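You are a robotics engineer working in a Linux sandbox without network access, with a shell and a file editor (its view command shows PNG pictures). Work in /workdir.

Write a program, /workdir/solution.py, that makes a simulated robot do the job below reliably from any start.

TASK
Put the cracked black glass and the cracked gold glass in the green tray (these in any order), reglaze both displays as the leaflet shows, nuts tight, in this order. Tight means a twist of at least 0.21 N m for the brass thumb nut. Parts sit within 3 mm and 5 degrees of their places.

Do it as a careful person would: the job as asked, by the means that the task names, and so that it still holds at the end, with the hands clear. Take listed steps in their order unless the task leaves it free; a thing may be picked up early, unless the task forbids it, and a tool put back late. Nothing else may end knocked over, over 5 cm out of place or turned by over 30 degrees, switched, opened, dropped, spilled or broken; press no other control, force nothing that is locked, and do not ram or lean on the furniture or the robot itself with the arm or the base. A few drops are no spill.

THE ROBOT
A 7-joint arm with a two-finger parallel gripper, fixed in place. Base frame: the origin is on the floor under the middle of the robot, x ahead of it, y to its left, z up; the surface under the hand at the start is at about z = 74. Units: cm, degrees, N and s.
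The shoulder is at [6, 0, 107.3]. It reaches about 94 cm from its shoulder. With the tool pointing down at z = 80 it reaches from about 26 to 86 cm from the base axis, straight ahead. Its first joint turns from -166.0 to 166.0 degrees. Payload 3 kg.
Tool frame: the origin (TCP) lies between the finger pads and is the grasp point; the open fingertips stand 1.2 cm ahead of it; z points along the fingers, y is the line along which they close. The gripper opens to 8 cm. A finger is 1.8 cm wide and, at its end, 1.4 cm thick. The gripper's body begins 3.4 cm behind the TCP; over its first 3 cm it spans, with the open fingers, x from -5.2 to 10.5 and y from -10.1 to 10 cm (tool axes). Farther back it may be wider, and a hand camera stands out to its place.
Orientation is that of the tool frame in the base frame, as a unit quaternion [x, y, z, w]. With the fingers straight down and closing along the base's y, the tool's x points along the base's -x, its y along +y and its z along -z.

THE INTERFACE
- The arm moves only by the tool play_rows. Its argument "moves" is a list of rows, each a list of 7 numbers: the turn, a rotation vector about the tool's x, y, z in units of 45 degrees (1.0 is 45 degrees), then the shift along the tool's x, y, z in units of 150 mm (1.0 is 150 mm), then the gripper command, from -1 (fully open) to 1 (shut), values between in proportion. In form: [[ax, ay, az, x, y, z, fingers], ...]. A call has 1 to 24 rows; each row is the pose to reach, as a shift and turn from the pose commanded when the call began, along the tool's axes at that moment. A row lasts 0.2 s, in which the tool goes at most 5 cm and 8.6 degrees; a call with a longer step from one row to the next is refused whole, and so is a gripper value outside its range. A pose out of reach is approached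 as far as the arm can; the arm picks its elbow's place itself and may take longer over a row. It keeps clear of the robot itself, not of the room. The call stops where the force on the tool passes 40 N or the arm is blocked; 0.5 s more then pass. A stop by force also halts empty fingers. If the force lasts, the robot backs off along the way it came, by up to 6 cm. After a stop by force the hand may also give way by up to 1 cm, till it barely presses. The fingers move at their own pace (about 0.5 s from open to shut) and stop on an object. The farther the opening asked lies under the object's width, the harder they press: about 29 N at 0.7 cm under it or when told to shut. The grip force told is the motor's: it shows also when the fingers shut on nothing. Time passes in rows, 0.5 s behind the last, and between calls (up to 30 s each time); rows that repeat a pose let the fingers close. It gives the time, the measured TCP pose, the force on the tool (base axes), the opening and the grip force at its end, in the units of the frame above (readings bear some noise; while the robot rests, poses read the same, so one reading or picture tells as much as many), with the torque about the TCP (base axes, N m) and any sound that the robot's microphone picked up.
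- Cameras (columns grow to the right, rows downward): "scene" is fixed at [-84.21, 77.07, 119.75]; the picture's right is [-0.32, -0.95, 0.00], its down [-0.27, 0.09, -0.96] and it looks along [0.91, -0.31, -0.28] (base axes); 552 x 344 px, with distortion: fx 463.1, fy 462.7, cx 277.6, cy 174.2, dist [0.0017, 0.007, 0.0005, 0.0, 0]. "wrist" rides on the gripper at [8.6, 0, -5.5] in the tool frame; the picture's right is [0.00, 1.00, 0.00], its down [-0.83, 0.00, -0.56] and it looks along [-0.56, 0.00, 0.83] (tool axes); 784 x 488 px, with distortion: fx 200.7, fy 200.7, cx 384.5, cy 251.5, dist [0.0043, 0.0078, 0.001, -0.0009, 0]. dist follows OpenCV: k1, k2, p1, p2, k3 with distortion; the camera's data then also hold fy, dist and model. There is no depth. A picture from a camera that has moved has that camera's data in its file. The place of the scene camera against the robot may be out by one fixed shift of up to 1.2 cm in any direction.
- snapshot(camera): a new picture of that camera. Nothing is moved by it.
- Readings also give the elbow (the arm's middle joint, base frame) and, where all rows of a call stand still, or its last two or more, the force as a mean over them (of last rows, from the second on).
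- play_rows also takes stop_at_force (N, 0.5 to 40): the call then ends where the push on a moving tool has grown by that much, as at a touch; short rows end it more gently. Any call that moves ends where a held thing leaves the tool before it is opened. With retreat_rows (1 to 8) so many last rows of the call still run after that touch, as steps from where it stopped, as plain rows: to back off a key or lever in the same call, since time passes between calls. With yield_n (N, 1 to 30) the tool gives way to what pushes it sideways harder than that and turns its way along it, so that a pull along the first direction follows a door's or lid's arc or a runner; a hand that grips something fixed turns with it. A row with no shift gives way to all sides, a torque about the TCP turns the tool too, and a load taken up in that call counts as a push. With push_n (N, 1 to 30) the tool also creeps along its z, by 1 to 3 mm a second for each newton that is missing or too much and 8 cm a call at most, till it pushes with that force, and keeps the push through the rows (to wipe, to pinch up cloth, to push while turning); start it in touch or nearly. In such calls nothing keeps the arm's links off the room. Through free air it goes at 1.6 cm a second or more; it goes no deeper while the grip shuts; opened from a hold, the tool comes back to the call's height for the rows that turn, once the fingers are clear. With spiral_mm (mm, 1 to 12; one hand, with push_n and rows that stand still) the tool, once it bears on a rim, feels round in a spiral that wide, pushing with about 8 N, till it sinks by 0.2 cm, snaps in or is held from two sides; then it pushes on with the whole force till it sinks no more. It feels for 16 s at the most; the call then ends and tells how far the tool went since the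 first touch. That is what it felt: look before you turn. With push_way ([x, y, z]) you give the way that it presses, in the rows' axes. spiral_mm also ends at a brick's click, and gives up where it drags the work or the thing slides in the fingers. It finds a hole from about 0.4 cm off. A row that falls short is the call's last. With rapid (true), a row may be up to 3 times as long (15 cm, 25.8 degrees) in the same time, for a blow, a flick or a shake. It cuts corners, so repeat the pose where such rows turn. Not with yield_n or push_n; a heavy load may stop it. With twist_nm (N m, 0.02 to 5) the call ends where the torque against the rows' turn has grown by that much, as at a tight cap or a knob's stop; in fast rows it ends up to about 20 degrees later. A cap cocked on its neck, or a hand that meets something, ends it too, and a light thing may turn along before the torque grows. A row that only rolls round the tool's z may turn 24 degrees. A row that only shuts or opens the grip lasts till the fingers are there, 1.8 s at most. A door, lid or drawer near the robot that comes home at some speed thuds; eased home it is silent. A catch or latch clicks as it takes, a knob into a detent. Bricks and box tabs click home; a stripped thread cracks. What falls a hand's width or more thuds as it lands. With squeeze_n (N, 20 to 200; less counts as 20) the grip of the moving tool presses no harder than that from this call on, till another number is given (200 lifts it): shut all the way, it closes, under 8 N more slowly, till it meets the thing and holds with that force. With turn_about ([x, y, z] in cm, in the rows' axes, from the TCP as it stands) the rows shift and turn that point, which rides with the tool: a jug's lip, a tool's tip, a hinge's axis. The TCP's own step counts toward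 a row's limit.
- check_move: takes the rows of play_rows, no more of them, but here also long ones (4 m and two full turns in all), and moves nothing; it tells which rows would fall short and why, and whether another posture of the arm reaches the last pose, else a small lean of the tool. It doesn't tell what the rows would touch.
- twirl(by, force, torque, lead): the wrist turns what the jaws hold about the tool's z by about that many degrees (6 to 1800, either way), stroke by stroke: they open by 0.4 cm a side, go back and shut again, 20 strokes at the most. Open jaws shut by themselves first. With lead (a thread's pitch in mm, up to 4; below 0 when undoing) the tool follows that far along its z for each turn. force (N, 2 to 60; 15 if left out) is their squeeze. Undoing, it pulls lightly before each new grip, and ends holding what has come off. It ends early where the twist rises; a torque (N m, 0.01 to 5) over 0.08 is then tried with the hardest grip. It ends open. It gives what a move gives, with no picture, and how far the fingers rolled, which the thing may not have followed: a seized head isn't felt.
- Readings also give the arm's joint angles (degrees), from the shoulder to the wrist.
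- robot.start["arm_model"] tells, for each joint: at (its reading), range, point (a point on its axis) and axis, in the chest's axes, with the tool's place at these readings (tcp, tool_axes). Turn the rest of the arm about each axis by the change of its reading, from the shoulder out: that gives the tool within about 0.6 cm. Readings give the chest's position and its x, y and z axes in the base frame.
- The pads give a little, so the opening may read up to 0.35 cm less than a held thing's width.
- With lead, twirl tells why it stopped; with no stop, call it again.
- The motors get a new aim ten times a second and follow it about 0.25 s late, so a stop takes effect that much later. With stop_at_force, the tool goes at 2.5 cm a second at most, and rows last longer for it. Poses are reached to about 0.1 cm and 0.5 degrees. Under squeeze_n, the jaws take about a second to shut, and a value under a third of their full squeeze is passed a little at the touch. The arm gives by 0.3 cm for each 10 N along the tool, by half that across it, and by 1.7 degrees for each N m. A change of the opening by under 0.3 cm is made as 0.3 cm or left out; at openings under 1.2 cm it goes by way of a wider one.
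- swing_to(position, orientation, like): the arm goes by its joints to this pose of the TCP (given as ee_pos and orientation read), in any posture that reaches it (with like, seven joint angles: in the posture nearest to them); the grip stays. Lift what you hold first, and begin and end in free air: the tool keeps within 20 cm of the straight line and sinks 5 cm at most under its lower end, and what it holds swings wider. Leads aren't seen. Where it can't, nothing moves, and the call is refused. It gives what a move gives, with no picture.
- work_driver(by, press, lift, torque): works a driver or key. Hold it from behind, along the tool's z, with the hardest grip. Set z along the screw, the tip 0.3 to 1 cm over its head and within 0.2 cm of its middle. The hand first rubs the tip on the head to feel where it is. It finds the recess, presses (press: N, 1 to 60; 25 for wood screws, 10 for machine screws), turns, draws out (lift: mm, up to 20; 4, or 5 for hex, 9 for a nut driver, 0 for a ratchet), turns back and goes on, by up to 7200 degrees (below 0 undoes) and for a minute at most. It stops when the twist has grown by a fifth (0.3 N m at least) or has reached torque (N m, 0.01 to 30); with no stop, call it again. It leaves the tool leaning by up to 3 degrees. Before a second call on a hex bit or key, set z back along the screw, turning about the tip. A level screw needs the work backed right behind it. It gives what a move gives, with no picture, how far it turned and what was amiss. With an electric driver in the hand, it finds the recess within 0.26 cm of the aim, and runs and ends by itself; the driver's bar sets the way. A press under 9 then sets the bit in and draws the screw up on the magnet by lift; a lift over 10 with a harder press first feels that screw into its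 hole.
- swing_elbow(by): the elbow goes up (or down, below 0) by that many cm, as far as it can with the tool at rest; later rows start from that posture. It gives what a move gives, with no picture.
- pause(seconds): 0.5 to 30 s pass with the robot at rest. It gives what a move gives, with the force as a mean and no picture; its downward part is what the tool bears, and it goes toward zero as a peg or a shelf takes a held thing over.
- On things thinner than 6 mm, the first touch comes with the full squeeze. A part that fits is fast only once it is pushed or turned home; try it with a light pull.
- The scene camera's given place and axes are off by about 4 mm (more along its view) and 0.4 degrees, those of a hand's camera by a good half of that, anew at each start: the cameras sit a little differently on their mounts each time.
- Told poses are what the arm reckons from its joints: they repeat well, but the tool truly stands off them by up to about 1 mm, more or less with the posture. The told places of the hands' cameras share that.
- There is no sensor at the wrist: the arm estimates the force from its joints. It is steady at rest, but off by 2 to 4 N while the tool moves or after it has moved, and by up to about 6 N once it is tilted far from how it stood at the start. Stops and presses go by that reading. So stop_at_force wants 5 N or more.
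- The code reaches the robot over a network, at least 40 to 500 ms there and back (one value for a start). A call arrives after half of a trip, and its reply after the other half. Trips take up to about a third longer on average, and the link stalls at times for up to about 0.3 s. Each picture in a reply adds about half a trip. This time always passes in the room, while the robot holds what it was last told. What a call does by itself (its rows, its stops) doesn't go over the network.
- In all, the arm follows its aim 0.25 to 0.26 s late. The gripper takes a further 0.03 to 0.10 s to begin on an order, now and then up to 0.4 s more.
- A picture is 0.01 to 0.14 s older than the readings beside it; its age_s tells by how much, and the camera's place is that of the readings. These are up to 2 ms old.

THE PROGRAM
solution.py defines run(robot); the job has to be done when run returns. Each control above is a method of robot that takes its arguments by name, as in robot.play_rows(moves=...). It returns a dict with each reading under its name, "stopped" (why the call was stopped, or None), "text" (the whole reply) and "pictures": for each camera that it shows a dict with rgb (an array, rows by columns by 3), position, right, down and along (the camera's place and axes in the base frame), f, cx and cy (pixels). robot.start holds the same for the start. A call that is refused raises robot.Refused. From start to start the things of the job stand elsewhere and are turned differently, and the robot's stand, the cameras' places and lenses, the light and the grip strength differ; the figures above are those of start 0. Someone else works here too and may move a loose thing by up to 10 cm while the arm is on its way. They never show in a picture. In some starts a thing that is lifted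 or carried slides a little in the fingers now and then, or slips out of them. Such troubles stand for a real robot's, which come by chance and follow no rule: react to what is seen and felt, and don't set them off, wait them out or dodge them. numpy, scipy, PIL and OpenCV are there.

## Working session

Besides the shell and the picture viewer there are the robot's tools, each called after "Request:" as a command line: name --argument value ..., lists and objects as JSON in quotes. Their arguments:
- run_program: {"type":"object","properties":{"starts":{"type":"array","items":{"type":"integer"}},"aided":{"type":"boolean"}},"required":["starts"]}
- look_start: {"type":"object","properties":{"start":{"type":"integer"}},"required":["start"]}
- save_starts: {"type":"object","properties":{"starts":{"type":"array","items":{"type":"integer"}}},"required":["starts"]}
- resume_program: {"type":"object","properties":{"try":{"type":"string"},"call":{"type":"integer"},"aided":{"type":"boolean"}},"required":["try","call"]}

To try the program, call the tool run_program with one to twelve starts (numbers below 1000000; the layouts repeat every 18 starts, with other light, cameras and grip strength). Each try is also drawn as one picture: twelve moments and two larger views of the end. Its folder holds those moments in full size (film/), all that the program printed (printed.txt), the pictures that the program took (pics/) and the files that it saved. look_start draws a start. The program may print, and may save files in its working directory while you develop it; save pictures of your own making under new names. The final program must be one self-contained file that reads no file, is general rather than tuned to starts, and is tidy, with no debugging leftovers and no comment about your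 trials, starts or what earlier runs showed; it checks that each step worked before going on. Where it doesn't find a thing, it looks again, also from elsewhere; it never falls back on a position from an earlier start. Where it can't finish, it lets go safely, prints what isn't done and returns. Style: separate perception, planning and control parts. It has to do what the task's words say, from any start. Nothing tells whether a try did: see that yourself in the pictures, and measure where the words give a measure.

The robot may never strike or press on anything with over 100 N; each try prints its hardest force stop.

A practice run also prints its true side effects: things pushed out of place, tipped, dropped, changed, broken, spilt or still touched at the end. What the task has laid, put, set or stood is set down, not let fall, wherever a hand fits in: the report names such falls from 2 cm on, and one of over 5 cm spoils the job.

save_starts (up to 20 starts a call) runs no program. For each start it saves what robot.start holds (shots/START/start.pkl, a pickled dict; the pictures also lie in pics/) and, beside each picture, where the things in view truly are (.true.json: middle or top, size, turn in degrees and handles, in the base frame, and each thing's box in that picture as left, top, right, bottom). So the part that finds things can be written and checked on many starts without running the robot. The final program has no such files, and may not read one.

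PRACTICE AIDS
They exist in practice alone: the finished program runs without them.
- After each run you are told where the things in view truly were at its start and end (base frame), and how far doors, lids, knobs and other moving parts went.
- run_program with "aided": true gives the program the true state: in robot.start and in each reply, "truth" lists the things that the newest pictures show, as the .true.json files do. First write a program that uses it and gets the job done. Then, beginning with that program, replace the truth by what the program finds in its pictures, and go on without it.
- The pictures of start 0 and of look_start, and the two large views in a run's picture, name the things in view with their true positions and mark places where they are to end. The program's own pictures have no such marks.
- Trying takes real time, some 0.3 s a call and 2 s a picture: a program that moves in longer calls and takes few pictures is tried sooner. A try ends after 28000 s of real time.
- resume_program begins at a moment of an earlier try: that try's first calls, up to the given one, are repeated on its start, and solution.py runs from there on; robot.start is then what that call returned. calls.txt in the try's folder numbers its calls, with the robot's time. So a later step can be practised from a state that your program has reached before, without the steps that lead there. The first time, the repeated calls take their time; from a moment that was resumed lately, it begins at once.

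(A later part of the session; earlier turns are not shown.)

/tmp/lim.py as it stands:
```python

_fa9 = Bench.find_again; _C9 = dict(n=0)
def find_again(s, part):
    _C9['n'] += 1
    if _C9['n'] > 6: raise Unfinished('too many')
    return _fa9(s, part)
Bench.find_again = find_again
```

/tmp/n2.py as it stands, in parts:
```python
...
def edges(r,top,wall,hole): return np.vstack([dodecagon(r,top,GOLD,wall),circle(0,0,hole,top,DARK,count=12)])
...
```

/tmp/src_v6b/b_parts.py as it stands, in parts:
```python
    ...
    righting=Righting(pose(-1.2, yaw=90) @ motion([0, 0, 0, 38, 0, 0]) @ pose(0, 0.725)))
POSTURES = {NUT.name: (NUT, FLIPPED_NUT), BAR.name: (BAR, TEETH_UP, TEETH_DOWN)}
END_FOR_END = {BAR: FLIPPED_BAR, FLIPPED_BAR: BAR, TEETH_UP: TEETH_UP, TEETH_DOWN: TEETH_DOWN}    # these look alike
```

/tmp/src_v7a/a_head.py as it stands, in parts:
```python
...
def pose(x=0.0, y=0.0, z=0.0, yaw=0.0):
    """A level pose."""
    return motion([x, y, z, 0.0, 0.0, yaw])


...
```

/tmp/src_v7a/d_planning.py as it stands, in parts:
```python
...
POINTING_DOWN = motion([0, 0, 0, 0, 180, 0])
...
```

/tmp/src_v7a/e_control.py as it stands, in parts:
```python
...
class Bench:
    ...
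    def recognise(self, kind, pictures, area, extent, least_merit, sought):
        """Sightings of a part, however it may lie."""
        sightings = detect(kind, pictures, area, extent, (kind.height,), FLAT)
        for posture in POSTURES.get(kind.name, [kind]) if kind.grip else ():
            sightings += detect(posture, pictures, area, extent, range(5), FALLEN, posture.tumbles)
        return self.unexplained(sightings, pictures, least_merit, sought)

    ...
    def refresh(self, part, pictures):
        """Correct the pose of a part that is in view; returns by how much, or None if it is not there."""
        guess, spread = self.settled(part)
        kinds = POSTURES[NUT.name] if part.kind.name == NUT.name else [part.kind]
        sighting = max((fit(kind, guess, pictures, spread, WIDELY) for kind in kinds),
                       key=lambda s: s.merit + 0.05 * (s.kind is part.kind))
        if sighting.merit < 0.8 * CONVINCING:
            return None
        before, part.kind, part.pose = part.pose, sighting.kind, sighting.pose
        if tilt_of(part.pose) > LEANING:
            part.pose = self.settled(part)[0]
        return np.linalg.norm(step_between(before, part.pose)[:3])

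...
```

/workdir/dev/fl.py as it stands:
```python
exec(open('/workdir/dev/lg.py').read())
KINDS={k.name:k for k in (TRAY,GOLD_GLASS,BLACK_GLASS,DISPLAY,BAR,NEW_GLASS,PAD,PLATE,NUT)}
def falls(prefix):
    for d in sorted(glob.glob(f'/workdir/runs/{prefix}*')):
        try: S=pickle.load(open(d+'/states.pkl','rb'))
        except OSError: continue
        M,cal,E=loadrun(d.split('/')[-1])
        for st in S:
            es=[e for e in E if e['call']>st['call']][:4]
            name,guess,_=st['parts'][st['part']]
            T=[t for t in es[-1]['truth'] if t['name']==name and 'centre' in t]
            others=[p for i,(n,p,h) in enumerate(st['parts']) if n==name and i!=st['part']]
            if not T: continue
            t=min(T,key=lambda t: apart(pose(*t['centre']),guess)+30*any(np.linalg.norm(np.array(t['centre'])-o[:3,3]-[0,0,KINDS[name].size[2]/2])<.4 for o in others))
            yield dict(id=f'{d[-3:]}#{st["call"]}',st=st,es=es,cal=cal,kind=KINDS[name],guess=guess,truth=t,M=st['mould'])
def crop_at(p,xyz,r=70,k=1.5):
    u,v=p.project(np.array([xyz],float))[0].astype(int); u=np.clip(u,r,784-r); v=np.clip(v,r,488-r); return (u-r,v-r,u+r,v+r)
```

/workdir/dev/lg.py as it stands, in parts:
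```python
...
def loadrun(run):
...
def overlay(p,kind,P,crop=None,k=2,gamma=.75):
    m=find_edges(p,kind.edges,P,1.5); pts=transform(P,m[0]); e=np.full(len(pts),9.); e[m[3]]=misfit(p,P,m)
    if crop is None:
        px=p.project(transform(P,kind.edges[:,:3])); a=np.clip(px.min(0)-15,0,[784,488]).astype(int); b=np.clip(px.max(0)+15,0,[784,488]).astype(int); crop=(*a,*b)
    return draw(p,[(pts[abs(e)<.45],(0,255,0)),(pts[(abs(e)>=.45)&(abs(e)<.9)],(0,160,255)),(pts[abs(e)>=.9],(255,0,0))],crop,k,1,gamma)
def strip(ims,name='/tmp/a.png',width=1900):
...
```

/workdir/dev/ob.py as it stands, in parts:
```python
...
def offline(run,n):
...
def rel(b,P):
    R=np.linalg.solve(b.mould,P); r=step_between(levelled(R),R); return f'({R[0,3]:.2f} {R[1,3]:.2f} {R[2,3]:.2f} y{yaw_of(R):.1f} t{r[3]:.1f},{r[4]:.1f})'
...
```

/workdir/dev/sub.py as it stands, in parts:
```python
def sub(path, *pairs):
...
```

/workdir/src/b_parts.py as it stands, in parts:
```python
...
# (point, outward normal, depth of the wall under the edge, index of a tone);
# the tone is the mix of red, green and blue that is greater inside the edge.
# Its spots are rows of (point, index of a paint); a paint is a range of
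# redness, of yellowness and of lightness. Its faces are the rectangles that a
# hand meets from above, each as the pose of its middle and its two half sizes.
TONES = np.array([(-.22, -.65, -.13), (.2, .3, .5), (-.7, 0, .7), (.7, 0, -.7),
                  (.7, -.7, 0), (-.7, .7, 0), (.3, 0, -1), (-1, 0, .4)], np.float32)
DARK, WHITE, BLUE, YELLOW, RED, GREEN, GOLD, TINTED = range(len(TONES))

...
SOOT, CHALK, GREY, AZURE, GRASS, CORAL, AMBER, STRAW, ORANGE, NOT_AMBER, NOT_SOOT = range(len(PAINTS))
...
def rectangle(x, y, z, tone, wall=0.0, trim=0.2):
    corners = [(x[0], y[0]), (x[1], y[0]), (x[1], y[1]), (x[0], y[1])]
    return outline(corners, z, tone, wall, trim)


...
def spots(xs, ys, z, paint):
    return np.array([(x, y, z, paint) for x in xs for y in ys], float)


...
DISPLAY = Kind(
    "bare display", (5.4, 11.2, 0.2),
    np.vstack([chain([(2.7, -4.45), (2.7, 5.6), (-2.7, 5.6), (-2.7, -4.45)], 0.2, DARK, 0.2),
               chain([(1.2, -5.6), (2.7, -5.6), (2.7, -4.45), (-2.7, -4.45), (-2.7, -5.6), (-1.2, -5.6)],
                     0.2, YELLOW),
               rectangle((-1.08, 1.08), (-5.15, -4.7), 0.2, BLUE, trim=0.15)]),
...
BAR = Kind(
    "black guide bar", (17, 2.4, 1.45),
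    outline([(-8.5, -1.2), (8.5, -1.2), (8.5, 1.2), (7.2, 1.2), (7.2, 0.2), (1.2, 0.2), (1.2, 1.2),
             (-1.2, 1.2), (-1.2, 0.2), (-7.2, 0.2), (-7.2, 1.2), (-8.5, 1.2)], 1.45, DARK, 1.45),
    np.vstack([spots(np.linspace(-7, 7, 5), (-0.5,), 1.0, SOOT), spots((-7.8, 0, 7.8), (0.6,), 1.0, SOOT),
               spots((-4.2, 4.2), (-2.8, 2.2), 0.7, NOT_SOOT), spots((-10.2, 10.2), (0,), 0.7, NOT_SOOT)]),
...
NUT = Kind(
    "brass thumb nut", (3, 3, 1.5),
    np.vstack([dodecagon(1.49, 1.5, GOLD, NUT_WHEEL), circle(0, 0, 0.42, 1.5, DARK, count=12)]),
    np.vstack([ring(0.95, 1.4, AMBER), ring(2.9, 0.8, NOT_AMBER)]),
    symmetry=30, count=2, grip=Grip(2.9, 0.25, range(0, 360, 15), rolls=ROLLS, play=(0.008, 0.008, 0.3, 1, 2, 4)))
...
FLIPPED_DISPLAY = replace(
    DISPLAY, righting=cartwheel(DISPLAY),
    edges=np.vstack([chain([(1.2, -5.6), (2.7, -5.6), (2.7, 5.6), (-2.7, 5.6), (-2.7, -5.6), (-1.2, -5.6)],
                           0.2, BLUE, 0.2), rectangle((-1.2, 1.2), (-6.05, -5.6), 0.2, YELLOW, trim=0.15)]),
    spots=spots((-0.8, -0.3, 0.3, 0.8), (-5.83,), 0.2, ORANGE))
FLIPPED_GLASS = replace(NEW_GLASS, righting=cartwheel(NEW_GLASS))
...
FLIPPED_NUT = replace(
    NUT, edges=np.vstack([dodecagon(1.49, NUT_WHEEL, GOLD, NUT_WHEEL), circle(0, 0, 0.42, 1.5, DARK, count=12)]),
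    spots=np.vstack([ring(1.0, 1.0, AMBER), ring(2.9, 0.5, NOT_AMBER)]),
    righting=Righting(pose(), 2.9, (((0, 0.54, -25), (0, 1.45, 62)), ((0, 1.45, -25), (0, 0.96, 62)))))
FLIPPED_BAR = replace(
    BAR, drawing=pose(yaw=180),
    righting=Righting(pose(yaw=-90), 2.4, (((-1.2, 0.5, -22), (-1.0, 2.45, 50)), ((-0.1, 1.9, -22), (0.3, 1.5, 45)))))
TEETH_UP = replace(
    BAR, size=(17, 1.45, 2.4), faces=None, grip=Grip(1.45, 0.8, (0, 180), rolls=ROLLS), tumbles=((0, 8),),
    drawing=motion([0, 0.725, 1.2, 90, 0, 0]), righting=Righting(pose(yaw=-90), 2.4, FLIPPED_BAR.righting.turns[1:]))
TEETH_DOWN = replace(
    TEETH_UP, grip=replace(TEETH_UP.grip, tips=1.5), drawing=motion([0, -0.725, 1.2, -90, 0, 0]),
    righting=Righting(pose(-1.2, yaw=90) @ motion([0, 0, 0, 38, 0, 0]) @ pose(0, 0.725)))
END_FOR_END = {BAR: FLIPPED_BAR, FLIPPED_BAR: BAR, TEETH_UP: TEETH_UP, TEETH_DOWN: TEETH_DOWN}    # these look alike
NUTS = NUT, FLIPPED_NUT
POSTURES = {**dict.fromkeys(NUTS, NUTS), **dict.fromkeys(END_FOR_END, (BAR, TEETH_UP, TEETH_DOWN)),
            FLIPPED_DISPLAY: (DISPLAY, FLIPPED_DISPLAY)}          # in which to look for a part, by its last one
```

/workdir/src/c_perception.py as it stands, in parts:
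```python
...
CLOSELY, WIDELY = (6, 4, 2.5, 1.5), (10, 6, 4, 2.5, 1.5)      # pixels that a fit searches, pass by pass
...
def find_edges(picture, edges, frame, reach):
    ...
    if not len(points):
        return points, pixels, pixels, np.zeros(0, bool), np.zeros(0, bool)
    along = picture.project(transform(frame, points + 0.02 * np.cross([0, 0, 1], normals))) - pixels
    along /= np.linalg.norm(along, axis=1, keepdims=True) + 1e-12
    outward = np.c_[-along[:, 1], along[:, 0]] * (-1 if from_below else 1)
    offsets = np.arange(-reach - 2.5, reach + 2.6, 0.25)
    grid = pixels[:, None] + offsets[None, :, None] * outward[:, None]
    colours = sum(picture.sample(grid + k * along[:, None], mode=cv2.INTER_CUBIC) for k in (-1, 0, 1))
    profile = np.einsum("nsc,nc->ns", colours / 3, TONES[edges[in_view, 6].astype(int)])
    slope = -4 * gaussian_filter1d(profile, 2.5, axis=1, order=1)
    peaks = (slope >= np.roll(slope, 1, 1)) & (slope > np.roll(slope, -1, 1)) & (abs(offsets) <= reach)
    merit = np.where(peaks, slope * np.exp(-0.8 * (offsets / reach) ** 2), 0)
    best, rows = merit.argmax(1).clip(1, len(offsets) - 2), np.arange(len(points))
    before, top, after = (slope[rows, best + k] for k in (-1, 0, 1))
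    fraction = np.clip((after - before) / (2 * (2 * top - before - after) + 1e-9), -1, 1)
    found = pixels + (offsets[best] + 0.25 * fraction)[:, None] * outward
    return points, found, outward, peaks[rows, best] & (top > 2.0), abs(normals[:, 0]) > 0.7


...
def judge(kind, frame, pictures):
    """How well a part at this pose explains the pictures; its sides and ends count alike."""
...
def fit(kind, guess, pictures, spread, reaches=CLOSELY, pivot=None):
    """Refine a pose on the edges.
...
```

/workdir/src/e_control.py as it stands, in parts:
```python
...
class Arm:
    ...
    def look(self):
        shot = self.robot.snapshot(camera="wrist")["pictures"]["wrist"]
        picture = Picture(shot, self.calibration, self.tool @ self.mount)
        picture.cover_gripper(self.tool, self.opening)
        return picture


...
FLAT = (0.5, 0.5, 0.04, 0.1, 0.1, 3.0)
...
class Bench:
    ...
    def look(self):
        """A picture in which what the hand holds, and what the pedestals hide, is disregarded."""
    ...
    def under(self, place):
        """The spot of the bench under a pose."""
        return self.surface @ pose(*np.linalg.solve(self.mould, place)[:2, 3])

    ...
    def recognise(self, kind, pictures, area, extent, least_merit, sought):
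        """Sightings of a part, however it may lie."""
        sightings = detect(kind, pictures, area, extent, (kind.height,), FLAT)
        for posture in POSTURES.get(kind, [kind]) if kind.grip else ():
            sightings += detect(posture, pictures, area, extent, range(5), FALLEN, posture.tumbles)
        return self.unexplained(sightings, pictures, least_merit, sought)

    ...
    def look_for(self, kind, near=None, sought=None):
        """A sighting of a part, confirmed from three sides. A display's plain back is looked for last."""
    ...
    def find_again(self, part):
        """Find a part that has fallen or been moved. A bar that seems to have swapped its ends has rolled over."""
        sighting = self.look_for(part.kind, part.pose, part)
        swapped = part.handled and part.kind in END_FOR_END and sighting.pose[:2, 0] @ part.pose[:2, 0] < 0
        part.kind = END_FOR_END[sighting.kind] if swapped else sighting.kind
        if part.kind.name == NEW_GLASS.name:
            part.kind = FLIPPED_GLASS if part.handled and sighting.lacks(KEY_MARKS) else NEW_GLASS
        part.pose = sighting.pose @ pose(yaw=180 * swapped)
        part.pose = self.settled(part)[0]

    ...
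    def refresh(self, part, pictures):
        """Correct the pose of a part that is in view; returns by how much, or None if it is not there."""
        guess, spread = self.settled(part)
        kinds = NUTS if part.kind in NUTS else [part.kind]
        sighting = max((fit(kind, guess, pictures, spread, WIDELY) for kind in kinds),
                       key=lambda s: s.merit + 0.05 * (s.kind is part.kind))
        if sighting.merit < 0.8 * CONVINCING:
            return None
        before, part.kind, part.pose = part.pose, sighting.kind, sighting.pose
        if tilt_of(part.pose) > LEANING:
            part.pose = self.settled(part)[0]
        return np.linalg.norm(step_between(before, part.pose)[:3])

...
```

```bash
cd /workdir && YAW=180 OLD=1 python3 dev/mk2.py 048_start510 3 1 /tmp/lim.py && cat dev/trace.py | head -80
```

```text
1978 solution.py
['tray', 'glass', 'glass', 'pad', 'pad', 'glass', 'display', 'bar', 'bar', 'nut', 'nut', 'plate', 'glass', 'display'] 6 2


# ---- dev tracing (not part of the final program) ----
import pickle, sys, time as _time
np.set_printoptions(precision=2, suppress=True, linewidth=170)
LOG = []; _out = open('trace.txt', 'w'); _S = {}
def note(*a): print(*a, file=_out, flush=True)
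def _where(n=2):
    f = sys._getframe(n); names = []
    while f and len(names) < 3:
        if f.f_code.co_name not in ('<listcomp>', '<genexpr>', '<lambda>', 'move', '_w'): names.append(f.f_code.co_name)
        f = f.f_back
    return '<'.join(names)
def _rel(P):
    M = _S['job'].bench.mould
    R = np.linalg.solve(M, P); r = step_between(levelled(R), R)
    return f'({R[0,3]:.2f} {R[1,3]:.2f} {R[2,3]:.2f} y{yaw_of(R):.1f} t{r[3]:.1f},{r[4]:.1f})'
def _truth(kind, P):
    T = [t for t in LOG[-1]['truth'] if t['name'] == kind.name and 'centre' in t]
    if not T: return ''
    t = min(T, key=lambda t: np.hypot(*(np.array(t['centre'][:2]) - P[:2, 3])))
    return f' TRUTH {_rel(pose(*t["centre"], t["yaw"]))[:-10]}) tilt {t["tilt"]}'
class _Proxy:
    def __init__(s, r): s.r = r; s.start = r.start; s.Refused = r.Refused; s.n = 0
    def __getattr__(s, name):
        def _w(**k):
            s.n += 1; r = getattr(s.r, name)(**k)
            if name == 'snapshot':
                a = _S['job'].arm; shot = r['pictures']['wrist']
                LOG.append(dict(label=_where(3), call=s.n, tool=a.tool, mount=a.mount, opening=a.opening, truth=r.get('truth') or [], fits=[], shot={k: v for k, v in shot.items() if k != 'rgb'}))
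            elif name == 'twirl': note(f'  #{s.n} twirl {k["by"]:.0f} rolled {r.get("fingers rolled")} strokes {r.get("strokes")} z{r["ee_pos"][2]} q7 {r["joint angles"][6]} t{r["t"]}', r['stopped'] or '')
            elif 'spiral_mm' in k: note(f'  #{s.n} SPIRAL z{r["ee_pos"][2]} t{r["t"]}', r['stopped'], [l for l in r['text'].split('\n') if 'spiral' in l or 'touch' in l])
            elif r.get('stopped'): note(f'  #{s.n} STOP {_where(3)}: {r["stopped"][8:70]} F={r["wrist_force"]} w={r["grip_width"]}')
            elif 'short' in r['text']: note(f'  #{s.n} SHORT {_where(3)}', r['text'][-200:])
            return r
        return _w
def _wrapfit(fn):
    def _w(kind, guess, pictures, *a, **k):
        s = fn(kind, guess, pictures, *a, **k); c = sys._getframe(1).f_code.co_name
        if c == '<genexpr>' and sys._getframe(2).f_code.co_name == 'refresh': c = 'refresh' + '_x' * bool(kind.righting)
        if c not in ('track', '<listcomp>', '<genexpr>', 'detect', 'accounts_for', 'has_moved'):
            d = step_between(guess, s.pose); LOG[-1]['fits'].append((kind.name, guess, s.pose, s.merit))
            T = [t for t in LOG[-1]['truth'] if t['name'] == kind.name]; tr = ''
            T = [t for t in T if 'centre' in t]
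            if T: t = min(T, key=lambda t: np.hypot(*(np.array(t['centre'][:2]) - s.pose[:2, 3]))); tr = f' err{s.pose[:2,3]-t["centre"][:2]}'
            if c == 'measure_hold': tr += f' hold{np.linalg.solve(_S["job"].arm.tool, s.pose)[:3,3]}'
            note(f'  #{_S["robot"].n} {c[:12]:12s} {_rel(s.pose)} m{s.merit:.2f} moved {np.linalg.norm(d[:3]):.2f}/{np.linalg.norm(d[3:]):.1f}{tr}')
        return s
    return _w
fit = _wrapfit(fit); track = _wrapfit(track)
def _kn(k): return next(n for n, v in globals().items() if v is k)
def _trace(cls, name, before=None, after=None):
    fn = getattr(cls, name)
    def _w(self, *a, **k):
        if before: note(before(self, *a, **k))
        r = fn(self, *a, **k)
        if after: note(after(self, r, *a, **k))
        return r
    setattr(cls, name, _w)
_trace(Handler, 'transfer', lambda s, p, *a: f'{p.kind.name} at {_rel(p.pose)} t={s.arm.reading["t"]} #{_S["robot"].n}')
_trace(Handler, 'approach', None, lambda s, r, *a: '  grasp ' + ('NONE' if r[0] is None else f'h{heading_of(r[0].tool):.0f} {transform(r[0].tool,(0,0,1.2))} lean {180-tilt_of(r[0].tool):.0f} open {r[0].opening:.1f}'))
_trace(Bench, 'look_for', lambda s, k, *a: f'  LOOK_FOR {k.name} #{_S["robot"].n}', lambda s, r, *a: f'   found {_rel(r.pose)} m{r.merit:.2f} {_kn(r.kind)}' + _truth(r.kind, r.pose))
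_trace(Handler, 'shove', lambda s, p, k: f'  SHOVE #{_S["robot"].n} {_rel(k.tool @ POINTING_DOWN)} by {k.shift @ s.bench.mould[:2, :2]}')
_trace(Handler, 'turn_over', lambda s, p, k: f'  TURN_OVER #{_S["robot"].n} {_kn(p.kind)} {_rel(k[0])}')
_trace(Bench, 'find_again', None, lambda s, r, p: f'   taken as {_kn(p.kind)} {_rel(p.pose)}')
_trace(Bench, 'review_rest', None, lambda s, r, n: '  pedestals ' + ' '.join(_rel(t) for t in s.pedestals if apart(t, n) < 12))
_trace(Handler, 'lead_in', lambda s, *a: '  LEAD_IN')
_trace(Planner, 'shift', None, lambda s, r, *a: f'  drag plan {r and r.bearing} cpu {_time.process_time():.0f}')
_trace(Handler, 'put_back', lambda s: f'  put_back holding={s.bench.load is not None}')
_trace(Bench, 'find_mould', None, lambda s, r: (LOG.append((s.mould, s.arm.calibration.values.copy())), f'mould {s.mould[:3,3]} {yaw_of(s.mould):.2f} cal {s.arm.calibration.values}')[1])
_trace(Bench, 'take_stock', None, lambda s, r: 'stock ' + ' '.join(p.kind.name.split()[-1] for p in s.parts) + ' leaflets ' + ' '.join(_rel(l) for l in s.leaflets))
_trace(Job, 'gap_under', None, lambda s, r, n: f'  #{_S["robot"].n} gap {r:.2f} {_rel(n.pose)}')
_trace(Bench, 'locate', lambda s, h: _S.update(before=h.pose) or f'  locate {h.kind.name}', lambda s, r, h: f'   shifted {step_between(_S["before"], h.pose)[[0,1,5]]}' if h.pose is not _S['before'] else '   same')
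_hm = Bench.has_moved
def _has_moved(s, h, *a):
    r = _hm(s, h, *a)
    if r: note('  HAS_MOVED', h.kind.name)
    return r
Bench.has_moved = _has_moved
_mv, _lw = Arm.move, Arm.lower; MOVES = []
```

Request:
resume_program --try "048_start510" --call 182

```text
start 510: the program ran to its end; ended at 1609 s after 504 calls; force stops 0; side effects: none; picture: runs/063_start510/film.png
truly, at the start (base frame, cm): cracked black glass middle [11.0, 55.9, 76.8], turned -50.0 degrees; scrap top [26.5, 68.5, 74.4], turned -127.0 degrees; cracked gold glass middle [17.0, 48.9, 76.8], turned -50.0 degrees; bare display middle [9.8, 54.8, 76.6], turned -50.0 degrees; new white glass middle [44.2, 21.3, 76.6], turned -49.0 degrees; orange press pad middle [3.0, 65.0, 76.7], turned -17.0 degrees; black guide bar middle [50.0, 52.4, 74.7], turned 154.0 degrees; bare display middle [15.7, 47.8, 76.6], turned -50.0 degrees; new white glass middle [50.3, 14.4, 76.6], turned -49.0 degrees; orange press pad middle [16.8, 83.3, 76.7], turned -32.0 degrees; black guide bar middle [23.6, 33.6, 74.7], turned 138.0 degrees; clear press plate middle [59.4, 31.7, 75.7], turned -45.0 degrees; brass thumb nut middle [56.3, 11.1, 74.7], turned -49.0 degrees; brass thumb nut middle [73.4, 49.0, 74.7], turned 163.0 degrees; bonding mould middle [35.6, 44.3, 76.8], turned -45.0 degrees; display rest middle [12.8, 51.3, 75.2], turned -50.0 degrees
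truly, at the end (base frame, cm): cracked black glass middle [25.6, 67.3, 74.7], turned 53.0 degrees; scrap top [26.5, 68.5, 74.4], turned -127.0 degrees; cracked gold glass middle [27.5, 69.7, 74.5], turned 53.0 degrees; bare display middle [13.8, 52.3, 74.4], turned 130.0 degrees; new white glass middle [44.2, 21.3, 76.6], turned -49.0 degrees; orange press pad middle [3.0, 65.0, 76.7], turned -17.0 degrees; black guide bar middle [50.0, 52.4, 74.7], turned 154.0 degrees; bare display middle [38.6, 41.3, 76.7], turned -45.0 degrees; new white glass middle [50.3, 14.4, 76.6], turned -49.0 degrees; orange press pad middle [16.8, 83.3, 76.7], turned -32.0 degrees; black guide bar middle [23.6, 33.6, 74.7], turned 138.0 degrees; clear press plate middle [59.4, 31.7, 75.7], turned -45.0 degrees; brass thumb nut middle [56.3, 11.1, 74.7], turned -49.0 degrees; brass thumb nut middle [73.4, 49.0, 74.7], turned 163.0 degrees; display rest middle [12.7, 51.4, 75.2], turned -50.0 degrees; green tray middle [26.5, 68.5, 75.2], turned -127.0 degrees
Stopped: too many. Not done: lay the displays on their beds; set the guide bars on their dowels; lay the new glasses; lay the press pads; set the press plate over the studs; put the nuts on the studs; tighten the nuts.
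```

```bash
cd /workdir && cat runs/063_start510/trace.txt | cut -c1-220
```

```text
start
  LOOK_FOR bare display #1
  LOOK_FOR bare display #64
   found (-21.08 -9.75 -1.63 y-5.2 t0.1,-0.2) m0.55 FLIPPED_DISPLAY
   found (-21.08 -9.75 -1.63 y-5.2 t0.1,-0.2) m0.55 FLIPPED_DISPLAY
   taken as FLIPPED_DISPLAY (-21.08 -9.75 -1.80 y-5.2 t0.0,-0.0)
  locate bonding mould
  #137 locate       (0.00 0.02 -0.01 y0.0 t-0.0,-0.0) m0.96 moved 0.03/0.0
   same
  #140 refresh_x    (-21.06 -9.62 -1.80 y-5.2 t0.0,0.0) m0.07 moved 0.13/0.0
  grasp NONE
  put_back holding=False
  LOOK_FOR bare display #140
   found (-21.09 -9.79 -1.70 y-5.2 t0.2,0.3) m0.58 FLIPPED_DISPLAY
   taken as FLIPPED_DISPLAY (-21.09 -9.79 -1.80 y-5.2 t0.0,0.0)
  #206 refresh_x    (-21.04 -9.77 -1.77 y-5.1 t0.0,-0.0) m0.12 moved 0.06/0.1
  grasp NONE
  put_back holding=False
  LOOK_FOR bare display #206
   found (-21.08 -9.78 -1.69 y-5.3 t0.6,-0.2) m0.56 FLIPPED_DISPLAY
   taken as FLIPPED_DISPLAY (-21.08 -9.78 -1.80 y-5.3 t0.0,-0.0)
  #284 refresh_x    (-21.04 -9.65 -1.80 y-5.3 t0.0,-0.0) m0.07 moved 0.13/0.1
  grasp NONE
  put_back holding=False
  LOOK_FOR bare display #284
   found (-21.11 -9.78 -1.68 y-5.2 t0.6,1.1) m0.57 FLIPPED_DISPLAY
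   taken as FLIPPED_DISPLAY (-21.11 -9.78 -1.80 y-5.2 t0.0,0.0)
  #357 refresh_x    (-21.11 -9.77 -1.74 y-5.4 t0.0,0.0) m0.12 moved 0.06/0.2
  grasp NONE
  put_back holding=False
  LOOK_FOR bare display #357
   found (-21.08 -9.76 -1.70 y-5.2 t0.6,0.6) m0.56 FLIPPED_DISPLAY
   taken as FLIPPED_DISPLAY (-21.08 -9.76 -1.80 y-5.2 t0.0,0.0)
  #429 refresh_x    (-21.14 -9.63 -1.80 y-6.5 t0.0,0.0) m0.08 moved 0.14/1.3
  grasp NONE
  put_back holding=False
  LOOK_FOR bare display #429
   found (-21.08 -9.79 -1.71 y-5.2 t0.8,-0.2) m0.59 FLIPPED_DISPLAY
   taken as FLIPPED_DISPLAY (-21.08 -9.79 -1.80 y-5.2 t0.0,-0.0)
  #501 refresh_x    (-20.95 -9.64 -1.80 y-4.9 t0.0,0.0) m0.06 moved 0.19/0.3
  grasp NONE
  put_back holding=False
  put_back holding=False
real 1005s cpu 349s pictures 251
```

View /workdir/runs/063_start510/film.png

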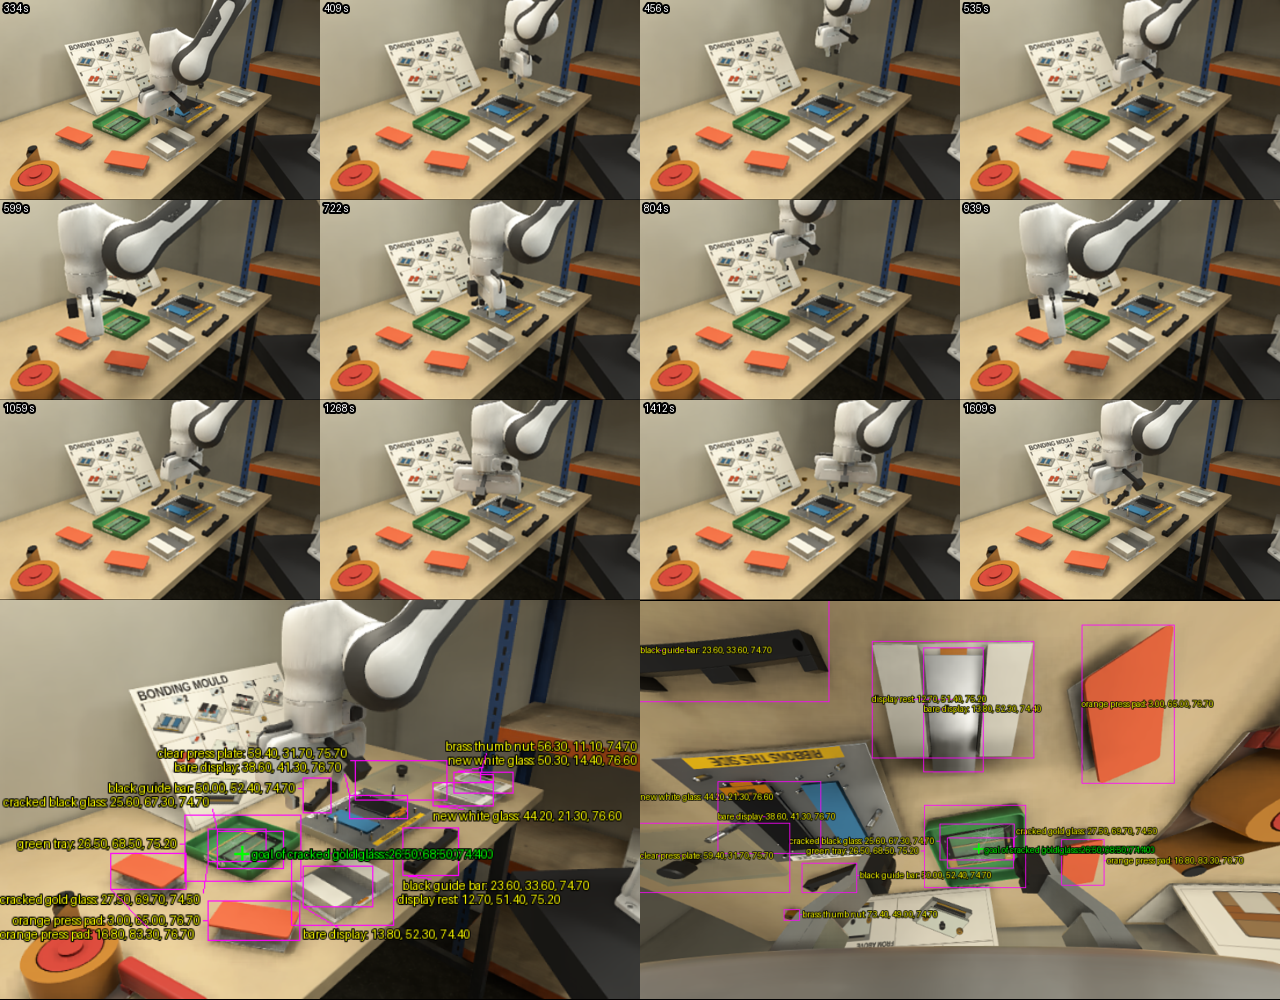

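```bash
cd /workdir && cat > /tmp/v.py <<'EOF'
exec(open('/workdir/dev/ob.py').read())
b,part,seat=offline('048_start510',3)
M,cal,E=loadrun('063')
def bl(e):
    b.arm.look=lambda: pic(e,cal); return b.look()
P=M@pose(-21.08,-9.77,-1.8,-5.2)
ims=[]
for e in E:
    if e['call'] in (140,):
        p=bl(e); print(rel(b,e['tool']@POINTING_DOWN)); s=judge(FLIPPED_DISPLAY,P,[p]); print(s.support,s.likeness,s.visible)
        ims.append(overlay(p,FLIPPED_DISPLAY,P,(150,100,650,420),2)); 
for e in [e for e in E if 64<e['call']<80][2:5]:
        p=bl(e); s=judge(FLIPPED_DISPLAY,P,[p]); print(s.support,s.likeness,s.visible)
        ims.append(overlay(p,FLIPPED_DISPLAY,P,None,3))
strip(ims)
EOF
python3 /tmp/v.py
```

```text
(-20.59 -4.21 3.33 y84.9 t0.1,0.1)
0.03227486121839514 0.0 0.7523809523809524
0.4944132324730442 1.0 0.7238095238095238
0.3476013651613054 1.0 1.0
0.5692467056089916 1.0 0.7238095238095238
```

View /tmp/a.png

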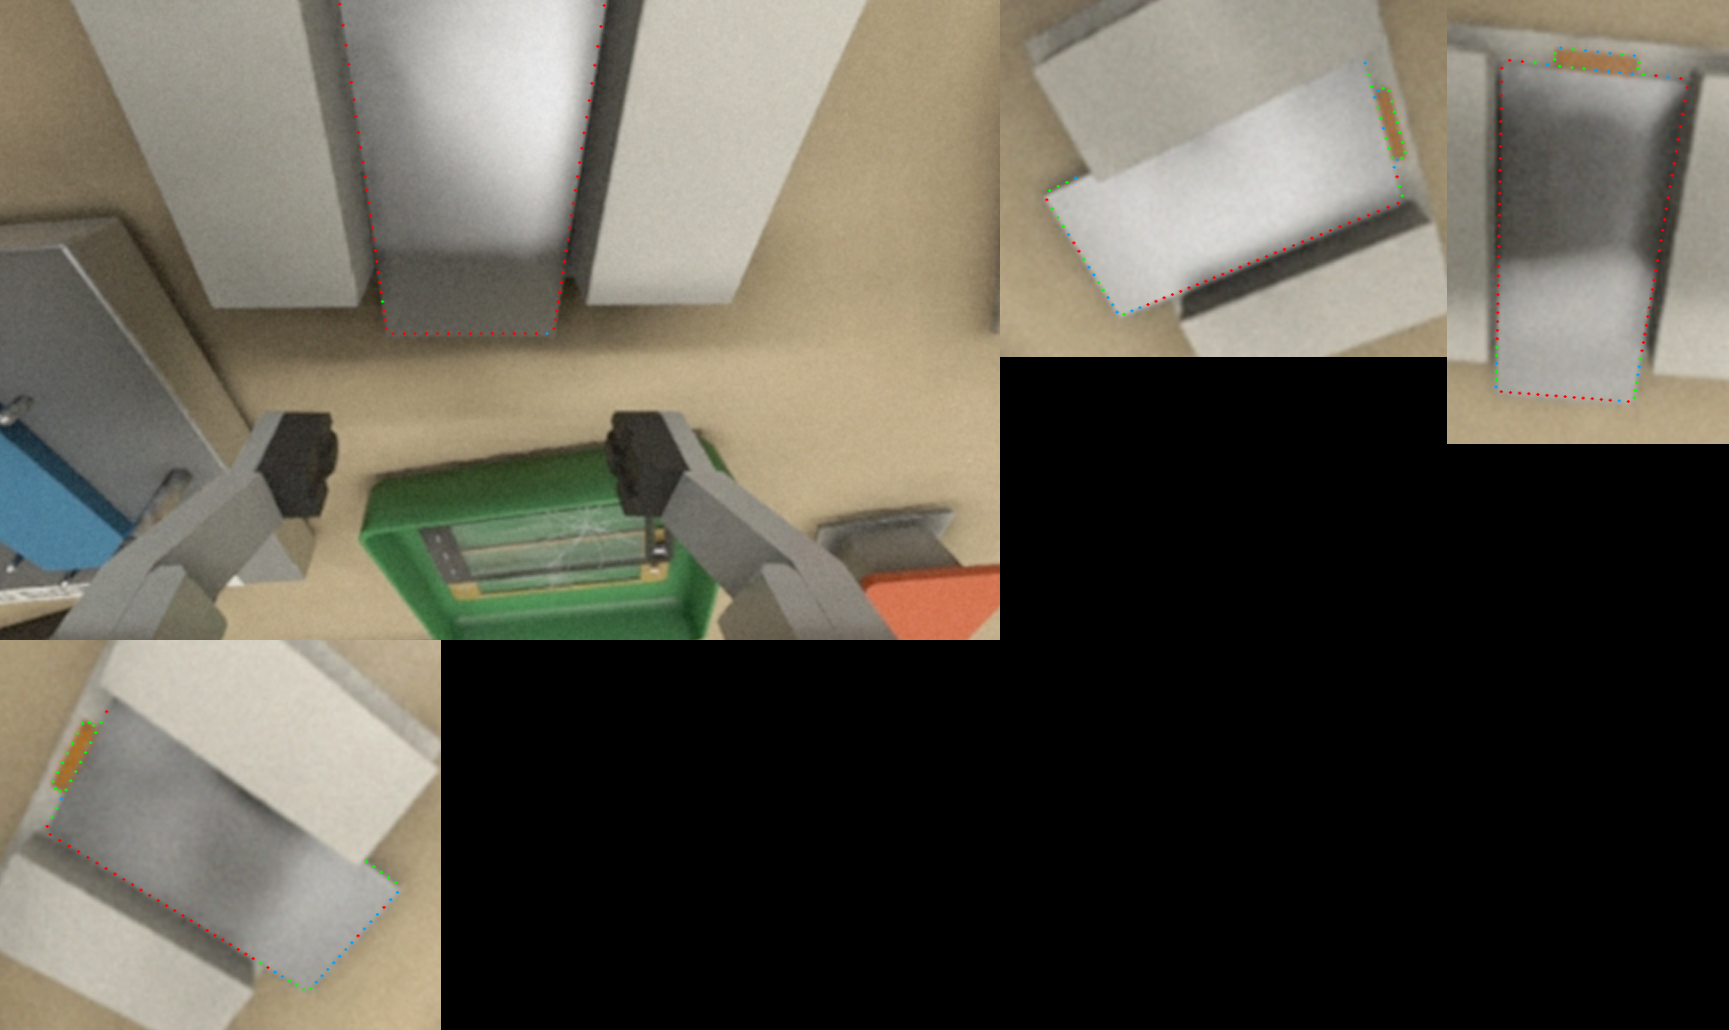

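```bash
cd /workdir && cat > /tmp/e.py <<'EOF'
exec(open('/workdir/dev/sub.py').read())
sub('src/b_parts.py',
('''(.3, 0, -1), (-1, 0, .4)], np.float32)
DARK, WHITE, BLUE, YELLOW, RED, GREEN, GOLD, TINTED = range''','''(.3, 0, -1), (-1, 0, .4), (-.4, 0, .9)], np.float32)
DARK, WHITE, BLUE, YELLOW, RED, GREEN, GOLD, TINTED, SHINY = range'''),
('''# the tone is the mix of red, green and blue that is greater inside the edge.
''','''# the tone is the mix of red, green and blue that is greater inside the edge
# (or, for a shiny part, just different).
'''),
('0.2, BLUE, 0.2), rectangle((-1.2, 1.2), (-6.05','0.2, SHINY, 0.2), rectangle((-1.2, 1.2), (-6.05'),
('''    spots=spots((-0.8, -0.3, 0.3, 0.8), (-5.83,), 0.2, ORANGE))''',
 '''    spots=np.vstack([spots((-0.8, -0.3, 0.3, 0.8), (-5.83,), 0.2, ORANGE), spots((0,), (3,), 0.2, GREY)]))'''))
sub('src/c_perception.py',
('''    profile = np.einsum("nsc,nc->ns", colours / 3, TONES[edges[in_view, 6].astype(int)])
    slope = -4 * gaussian_filter1d(profile, 2.5, axis=1, order=1)
''','''    tones = edges[in_view, 6].astype(int)
    slope = -4 * gaussian_filter1d(np.einsum("nsc,nc->ns", colours / 3, TONES[tones]), 2.5, axis=1, order=1)
    slope[tones == SHINY] = abs(slope[tones == SHINY])
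'''))
EOF
python3 /tmp/e.py && cat > /tmp/v.py <<'EOF'
exec(open('/workdir/dev/ob.py').read())
b,part,seat=offline('048_start510',3)
M,cal,E=loadrun('063')
def bl(e):
    b.arm.look=lambda: pic(e,cal); return b.look()
P=M@pose(-21.08,-9.77,-1.8,-5.2)
ims=[]
for e in E:
    if e['call'] in (140,206,284):
        p=bl(e); s=fit(FLIPPED_DISPLAY,P,[p],FLAT,WIDELY); print(rel(b,s.pose),s.support,s.likeness,s.visible)
        if e['call']==140: ims.append(overlay(p,FLIPPED_DISPLAY,s.pose,(250,0,550,320),2)); 
es=[e for e in E if 64<e['call']<140]
for e in es[2:5]:
        p=bl(e); s=fit(FLIPPED_DISPLAY,P,[p],FLAT); print(s.support,s.likeness,s.visible)
        ims.append(overlay(p,FLIPPED_DISPLAY,s.pose,None,3))
strip(ims)
for sl in (slice(0,2),slice(2,5)):
    ps=[bl(e) for e in es[sl]]
    print([(x.kind is DISPLAY,rel(b,x.pose),round(float(x.merit),2)) for x in b.recognise(FLIPPED_DISPLAY,ps,b.under(P),(15,15) if sl.start==0 else (4,4),.3,part)[:4]])
EOF
python3 /tmp/v.py
```

```text
(-21.09 -9.67 -1.76 y-5.2 t-0.0,-0.0) 0.7783117824941563 1.0 0.8571428571428571
(-21.10 -9.73 -1.74 y-5.2 t0.0,0.0) 0.8428621872326855 1.0 0.8952380952380953
(-21.07 -9.70 -1.75 y-5.2 t0.0,0.0) 0.7781187248742958 1.0 0.8380952380952381
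1.0 1.0 0.7238095238095238
0.8708309720468109 1.0 1.0
0.9470290974929216 1.0 0.7238095238095238
[(False, '(-21.10 -9.78 -1.77 y-5.3 t0.4,0.5)', 0.87), (True, '(-6.14 -3.65 1.91 y2.9 t2.6,17.4)', 0.4), (True, '(-25.95 -11.08 -0.83 y-2.7 t-3.8,-11.9)', 0.34), (True, '(-21.19 -10.47 0.78 y-4.4 t-0.4,-9.8)', 0.33)]
[(False, '(-21.09 -9.75 -1.70 y-5.3 t-0.1,0.6)', 0.9)]
```

View /tmp/a.png

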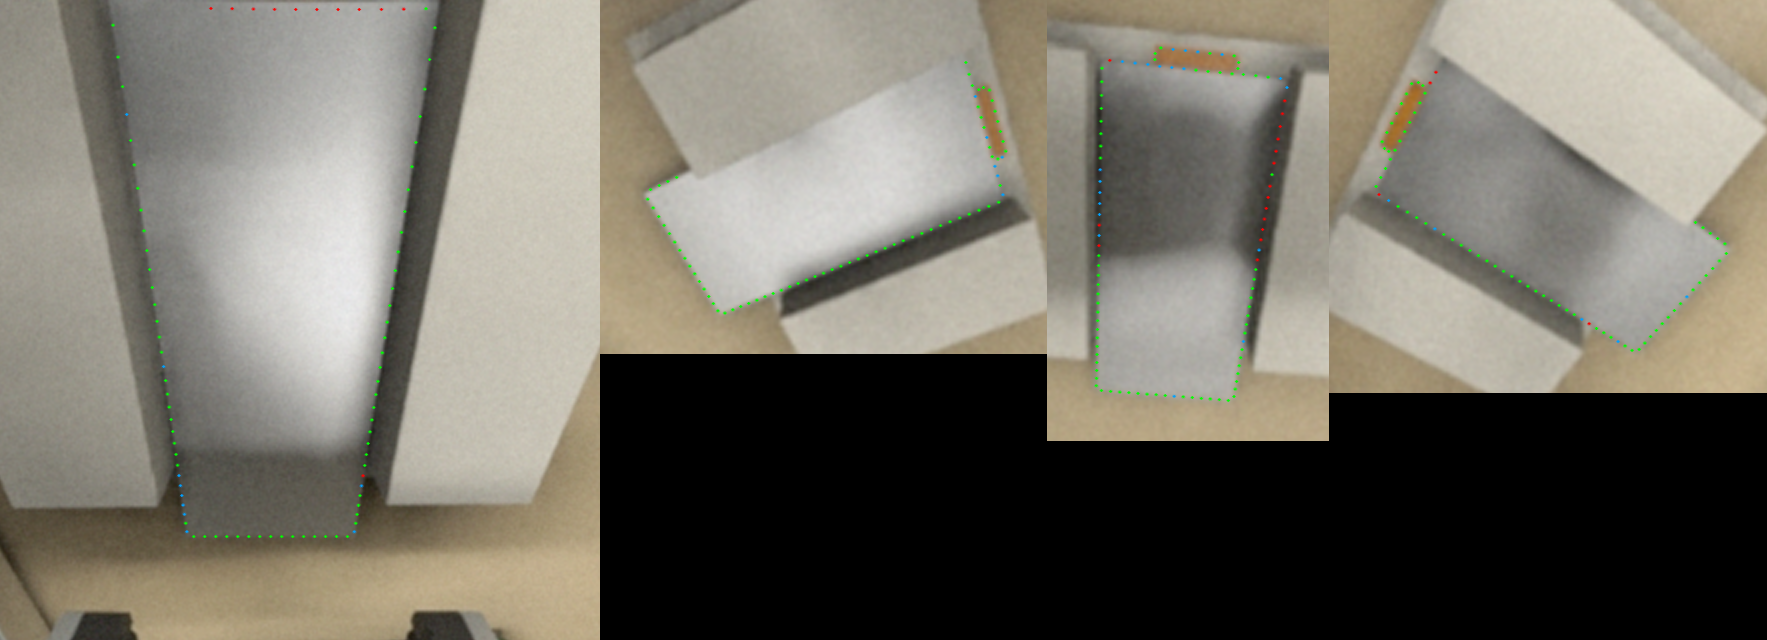

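```bash
cd /workdir && cat > /tmp/e.py <<'EOF'
exec(open('/workdir/dev/sub.py').read())
sub('src/b_parts.py',
('''    spots=np.vstack([spots((-0.8, -0.3, 0.3, 0.8), (-5.83,), 0.2, ORANGE), spots((0,), (3,), 0.2, GREY)]))''',
 '''    spots=np.vstack([spots((-0.8, -0.5, -0.2, 0.2, 0.5, 0.8), (-5.83,), 0.2, ORANGE),
                     spots((-2.2, -1.9, -1.6, 1.6, 1.9, 2.2), (-5.05,), 0.2, GREY), spots((0,), (3,), 0.2, GREY)]))'''),
(('END_FOR_END = {BAR',None),'''POSTURES = {NUT.name: (NUT, FLIPPED_NUT), BAR.name: (BAR, TEETH_UP, TEETH_DOWN)}
END_FOR_END = {BAR: FLIPPED_BAR, FLIPPED_BAR: BAR, TEETH_UP: TEETH_UP, TEETH_DOWN: TEETH_DOWN}    # these look alike
'''))
sub('src/e_control.py',
('POSTURES.get(kind, [kind])','POSTURES.get(kind.name, [kind])'),
('kinds = NUTS if part.kind in NUTS else [part.kind]','kinds = POSTURES[NUT.name] if part.kind.name == NUT.name else [part.kind]'),
('sighting = self.look_for(part.kind, part.pose, part)','sighting = self.look_for(DISPLAY if part.kind is FLIPPED_DISPLAY else part.kind, part.pose, part)'))
EOF
python3 /tmp/e.py && python3 /tmp/v.py && YAW=180 OLD=1 python3 dev/mk2.py 048_start510 3 1 /tmp/lim.py
```

```text
(-21.09 -9.67 -1.76 y-5.2 t-0.0,-0.0) 0.7783117824941563 1.0 0.8571428571428571
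(-21.10 -9.73 -1.74 y-5.2 t0.0,0.0) 0.8428621872326855 1.0 0.8952380952380953
(-21.07 -9.70 -1.75 y-5.2 t0.0,0.0) 0.7781187248742958 1.0 0.8380952380952381
1.0 1.0 0.7238095238095238
0.8708309720468109 1.0 1.0
0.9470290974929216 1.0 0.7238095238095238
[(False, '(-21.10 -9.78 -1.77 y-5.3 t0.4,0.5)', 0.87), (False, '(-6.22 -2.53 2.03 y4.3 t3.8,7.6)', 0.36), (False, '(-6.11 3.85 1.90 y89.9 t0.1,-0.6)', 0.34)]
[(False, '(-21.09 -9.75 -1.70 y-5.3 t-0.1,0.6)', 0.9)]
1979 solution.py
['tray', 'glass', 'glass', 'pad', 'pad', 'glass', 'display', 'bar', 'bar', 'nut', 'nut', 'plate', 'glass', 'display'] 6 2
```

Request:
resume_program --try "048_start510" --call 182

```text
start 510: the program ran to its end; ended at 682 s after 166 calls; force stops 0; side effects: none; picture: runs/064_start510/film.png
truly, at the start (base frame, cm): cracked black glass middle [11.0, 55.9, 76.8], turned -50.0 degrees; scrap top [26.5, 68.5, 74.4], turned -127.0 degrees; cracked gold glass middle [17.0, 48.9, 76.8], turned -50.0 degrees; bare display middle [9.8, 54.8, 76.6], turned -50.0 degrees; new white glass middle [44.2, 21.3, 76.6], turned -49.0 degrees; orange press pad middle [3.0, 65.0, 76.7], turned -17.0 degrees; black guide bar middle [50.0, 52.4, 74.7], turned 154.0 degrees; bare display middle [15.7, 47.8, 76.6], turned -50.0 degrees; new white glass middle [50.3, 14.4, 76.6], turned -49.0 degrees; orange press pad middle [16.8, 83.3, 76.7], turned -32.0 degrees; black guide bar middle [23.6, 33.6, 74.7], turned 138.0 degrees; clear press plate middle [59.4, 31.7, 75.7], turned -45.0 degrees; brass thumb nut middle [56.3, 11.1, 74.7], turned -49.0 degrees; brass thumb nut middle [73.4, 49.0, 74.7], turned 163.0 degrees; bonding mould middle [35.6, 44.3, 76.8], turned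 -45.0 degrees; display rest middle [12.8, 51.3, 75.2], turned -50.0 degrees
truly, at the end (base frame, cm): cracked black glass middle [25.6, 67.3, 74.7], turned 53.0 degrees; scrap top [26.5, 68.5, 74.4], turned -127.0 degrees; cracked gold glass middle [27.5, 69.7, 74.5], turned 53.0 degrees; bare display middle [32.6, 47.2, 76.7], turned -45.0 degrees; new white glass middle [44.2, 21.3, 76.6], turned -49.0 degrees; orange press pad middle [3.0, 65.0, 76.7], turned -17.0 degrees; black guide bar middle [50.0, 52.4, 74.7], turned 154.0 degrees; bare display middle [38.6, 41.3, 76.7], turned -45.0 degrees; new white glass middle [50.3, 14.4, 76.6], turned -49.0 degrees; orange press pad middle [16.8, 83.3, 76.7], turned -32.0 degrees; black guide bar middle [23.6, 33.6, 74.7], turned 138.0 degrees; clear press plate middle [59.4, 31.7, 75.7], turned -45.0 degrees; brass thumb nut middle [56.3, 11.1, 74.7], turned -49.0 degrees; brass thumb nut middle [73.4, 49.0, 74.7], turned 163.0 degrees; bonding mould middle [35.6, 44.3, 76.8], turned -45.0 degrees; display rest middle [13.2, 52.3, 75.2], turned -48.0 degrees
Stopped: enough. Not done: set the guide bars on their dowels; lay the new glasses; lay the press pads; set the press plate over the studs; put the nuts on the studs; tighten the nuts.
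```

```bash
cd /workdir && cat runs/064_start510/trace.txt | cut -c1-220
```

```text
start
  LOOK_FOR bare display #1
  LOOK_FOR bare display #58
   found (-21.10 -9.77 -1.71 y-5.2 t0.2,-0.7) m0.91 FLIPPED_DISPLAY
   found (-21.10 -9.77 -1.71 y-5.2 t0.2,-0.7) m0.91 FLIPPED_DISPLAY
   taken as FLIPPED_DISPLAY (-21.10 -9.77 -1.80 y-5.2 t0.0,-0.0)
  locate bonding mould
  #72 locate       (-0.01 0.01 -0.01 y0.0 t0.0,-0.0) m0.96 moved 0.02/0.0
   same
  #75 refresh_x    (-21.07 -9.69 -1.76 y-5.2 t0.0,-0.0) m0.98 moved 0.09/0.0
  grasp h90 [ 0.   5.5 -0.4] lean 0 open 6.8
  #78 refresh_x    (-21.08 -9.73 -1.71 y-5.2 t0.0,0.0) m0.99 moved 0.09/0.0
  TURN_OVER #80 FLIPPED_DISPLAY (-16.58 -11.55 0.50 y-79.6 t0.0,-0.0)
  #81 measure_hold (-21.09 -9.66 -0.86 y-5.0 t0.1,-0.1) m0.87 moved 0.09/0.2 hold[ 5.5  -0.01  0.89]
  #86 refresh_x    (-16.48 -11.50 0.46 y-79.8 t0.0,0.0) m0.48 moved 0.13/0.5
  put_back holding=False
  LOOK_FOR bare display #102
   found (-17.50 -11.67 0.54 y99.9 t-0.2,1.8) m0.82 DISPLAY
   taken as DISPLAY (-17.50 -11.67 0.50 y99.9 t-0.0,0.0)
bare display at (-17.50 -11.67 0.50 y99.9 t-0.0,0.0) t=586.5 #112
  #115 refresh      (-17.49 -11.68 0.47 y99.8 t0.0,-0.0) m0.79 moved 0.04/0.0
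  grasp h90 [-0.   2.  -0.2] lean 0 open 6.8
  #121 refresh      (-17.49 -11.68 0.46 y99.9 t0.0,-0.0) m0.79 moved 0.04/0.0
  #124 STOP travel<go_to<carry: in row 5: the held thing left the tool; the commanded pose is  F=[0.0, 1.6, 0.6] w=4.6
  put_back holding=False
  LOOK_FOR bare display #124
   found (-17.68 -11.55 0.55 y95.5 t-0.2,1.8) m0.91 DISPLAY
   taken as DISPLAY (-17.68 -11.55 0.50 y95.5 t-0.0,0.0)
  locate bonding mould
  #138 locate       (-0.01 0.01 0.00 y0.0 t-0.0,0.1) m0.95 moved 0.01/0.1
   same
  #141 refresh      (-17.67 -11.57 0.48 y95.4 t0.0,-0.0) m0.78 moved 0.03/0.1
  grasp h90 [-0.   2.  -0.2] lean 0 open 6.8
  #147 refresh      (-17.69 -11.57 0.45 y95.6 t-0.0,-0.0) m0.76 moved 0.05/0.1
  #152 measure_hold (-4.13 0.00 2.83 y0.8 t0.2,-0.4) m0.78 moved 0.04/0.8 hold[ 2.06 -0.04  1.2 ]
  #155 measure_hold (-4.24 0.05 1.14 y0.2 t0.2,0.2) m0.94 moved 0.00/0.2 hold[ 2.06 -0.04  1.19]
  #160 measure_hold (-4.20 0.02 0.58 y-0.2 t0.1,-0.1) m0.91 moved 0.00/0.1 hold[ 2.06 -0.04  1.19]
  #163 check        (-4.22 0.01 0.57 y-0.3 t0.1,-0.3) m0.84 moved 0.02/0.2
  put_back holding=False
real 264s cpu 47s pictures 62
```

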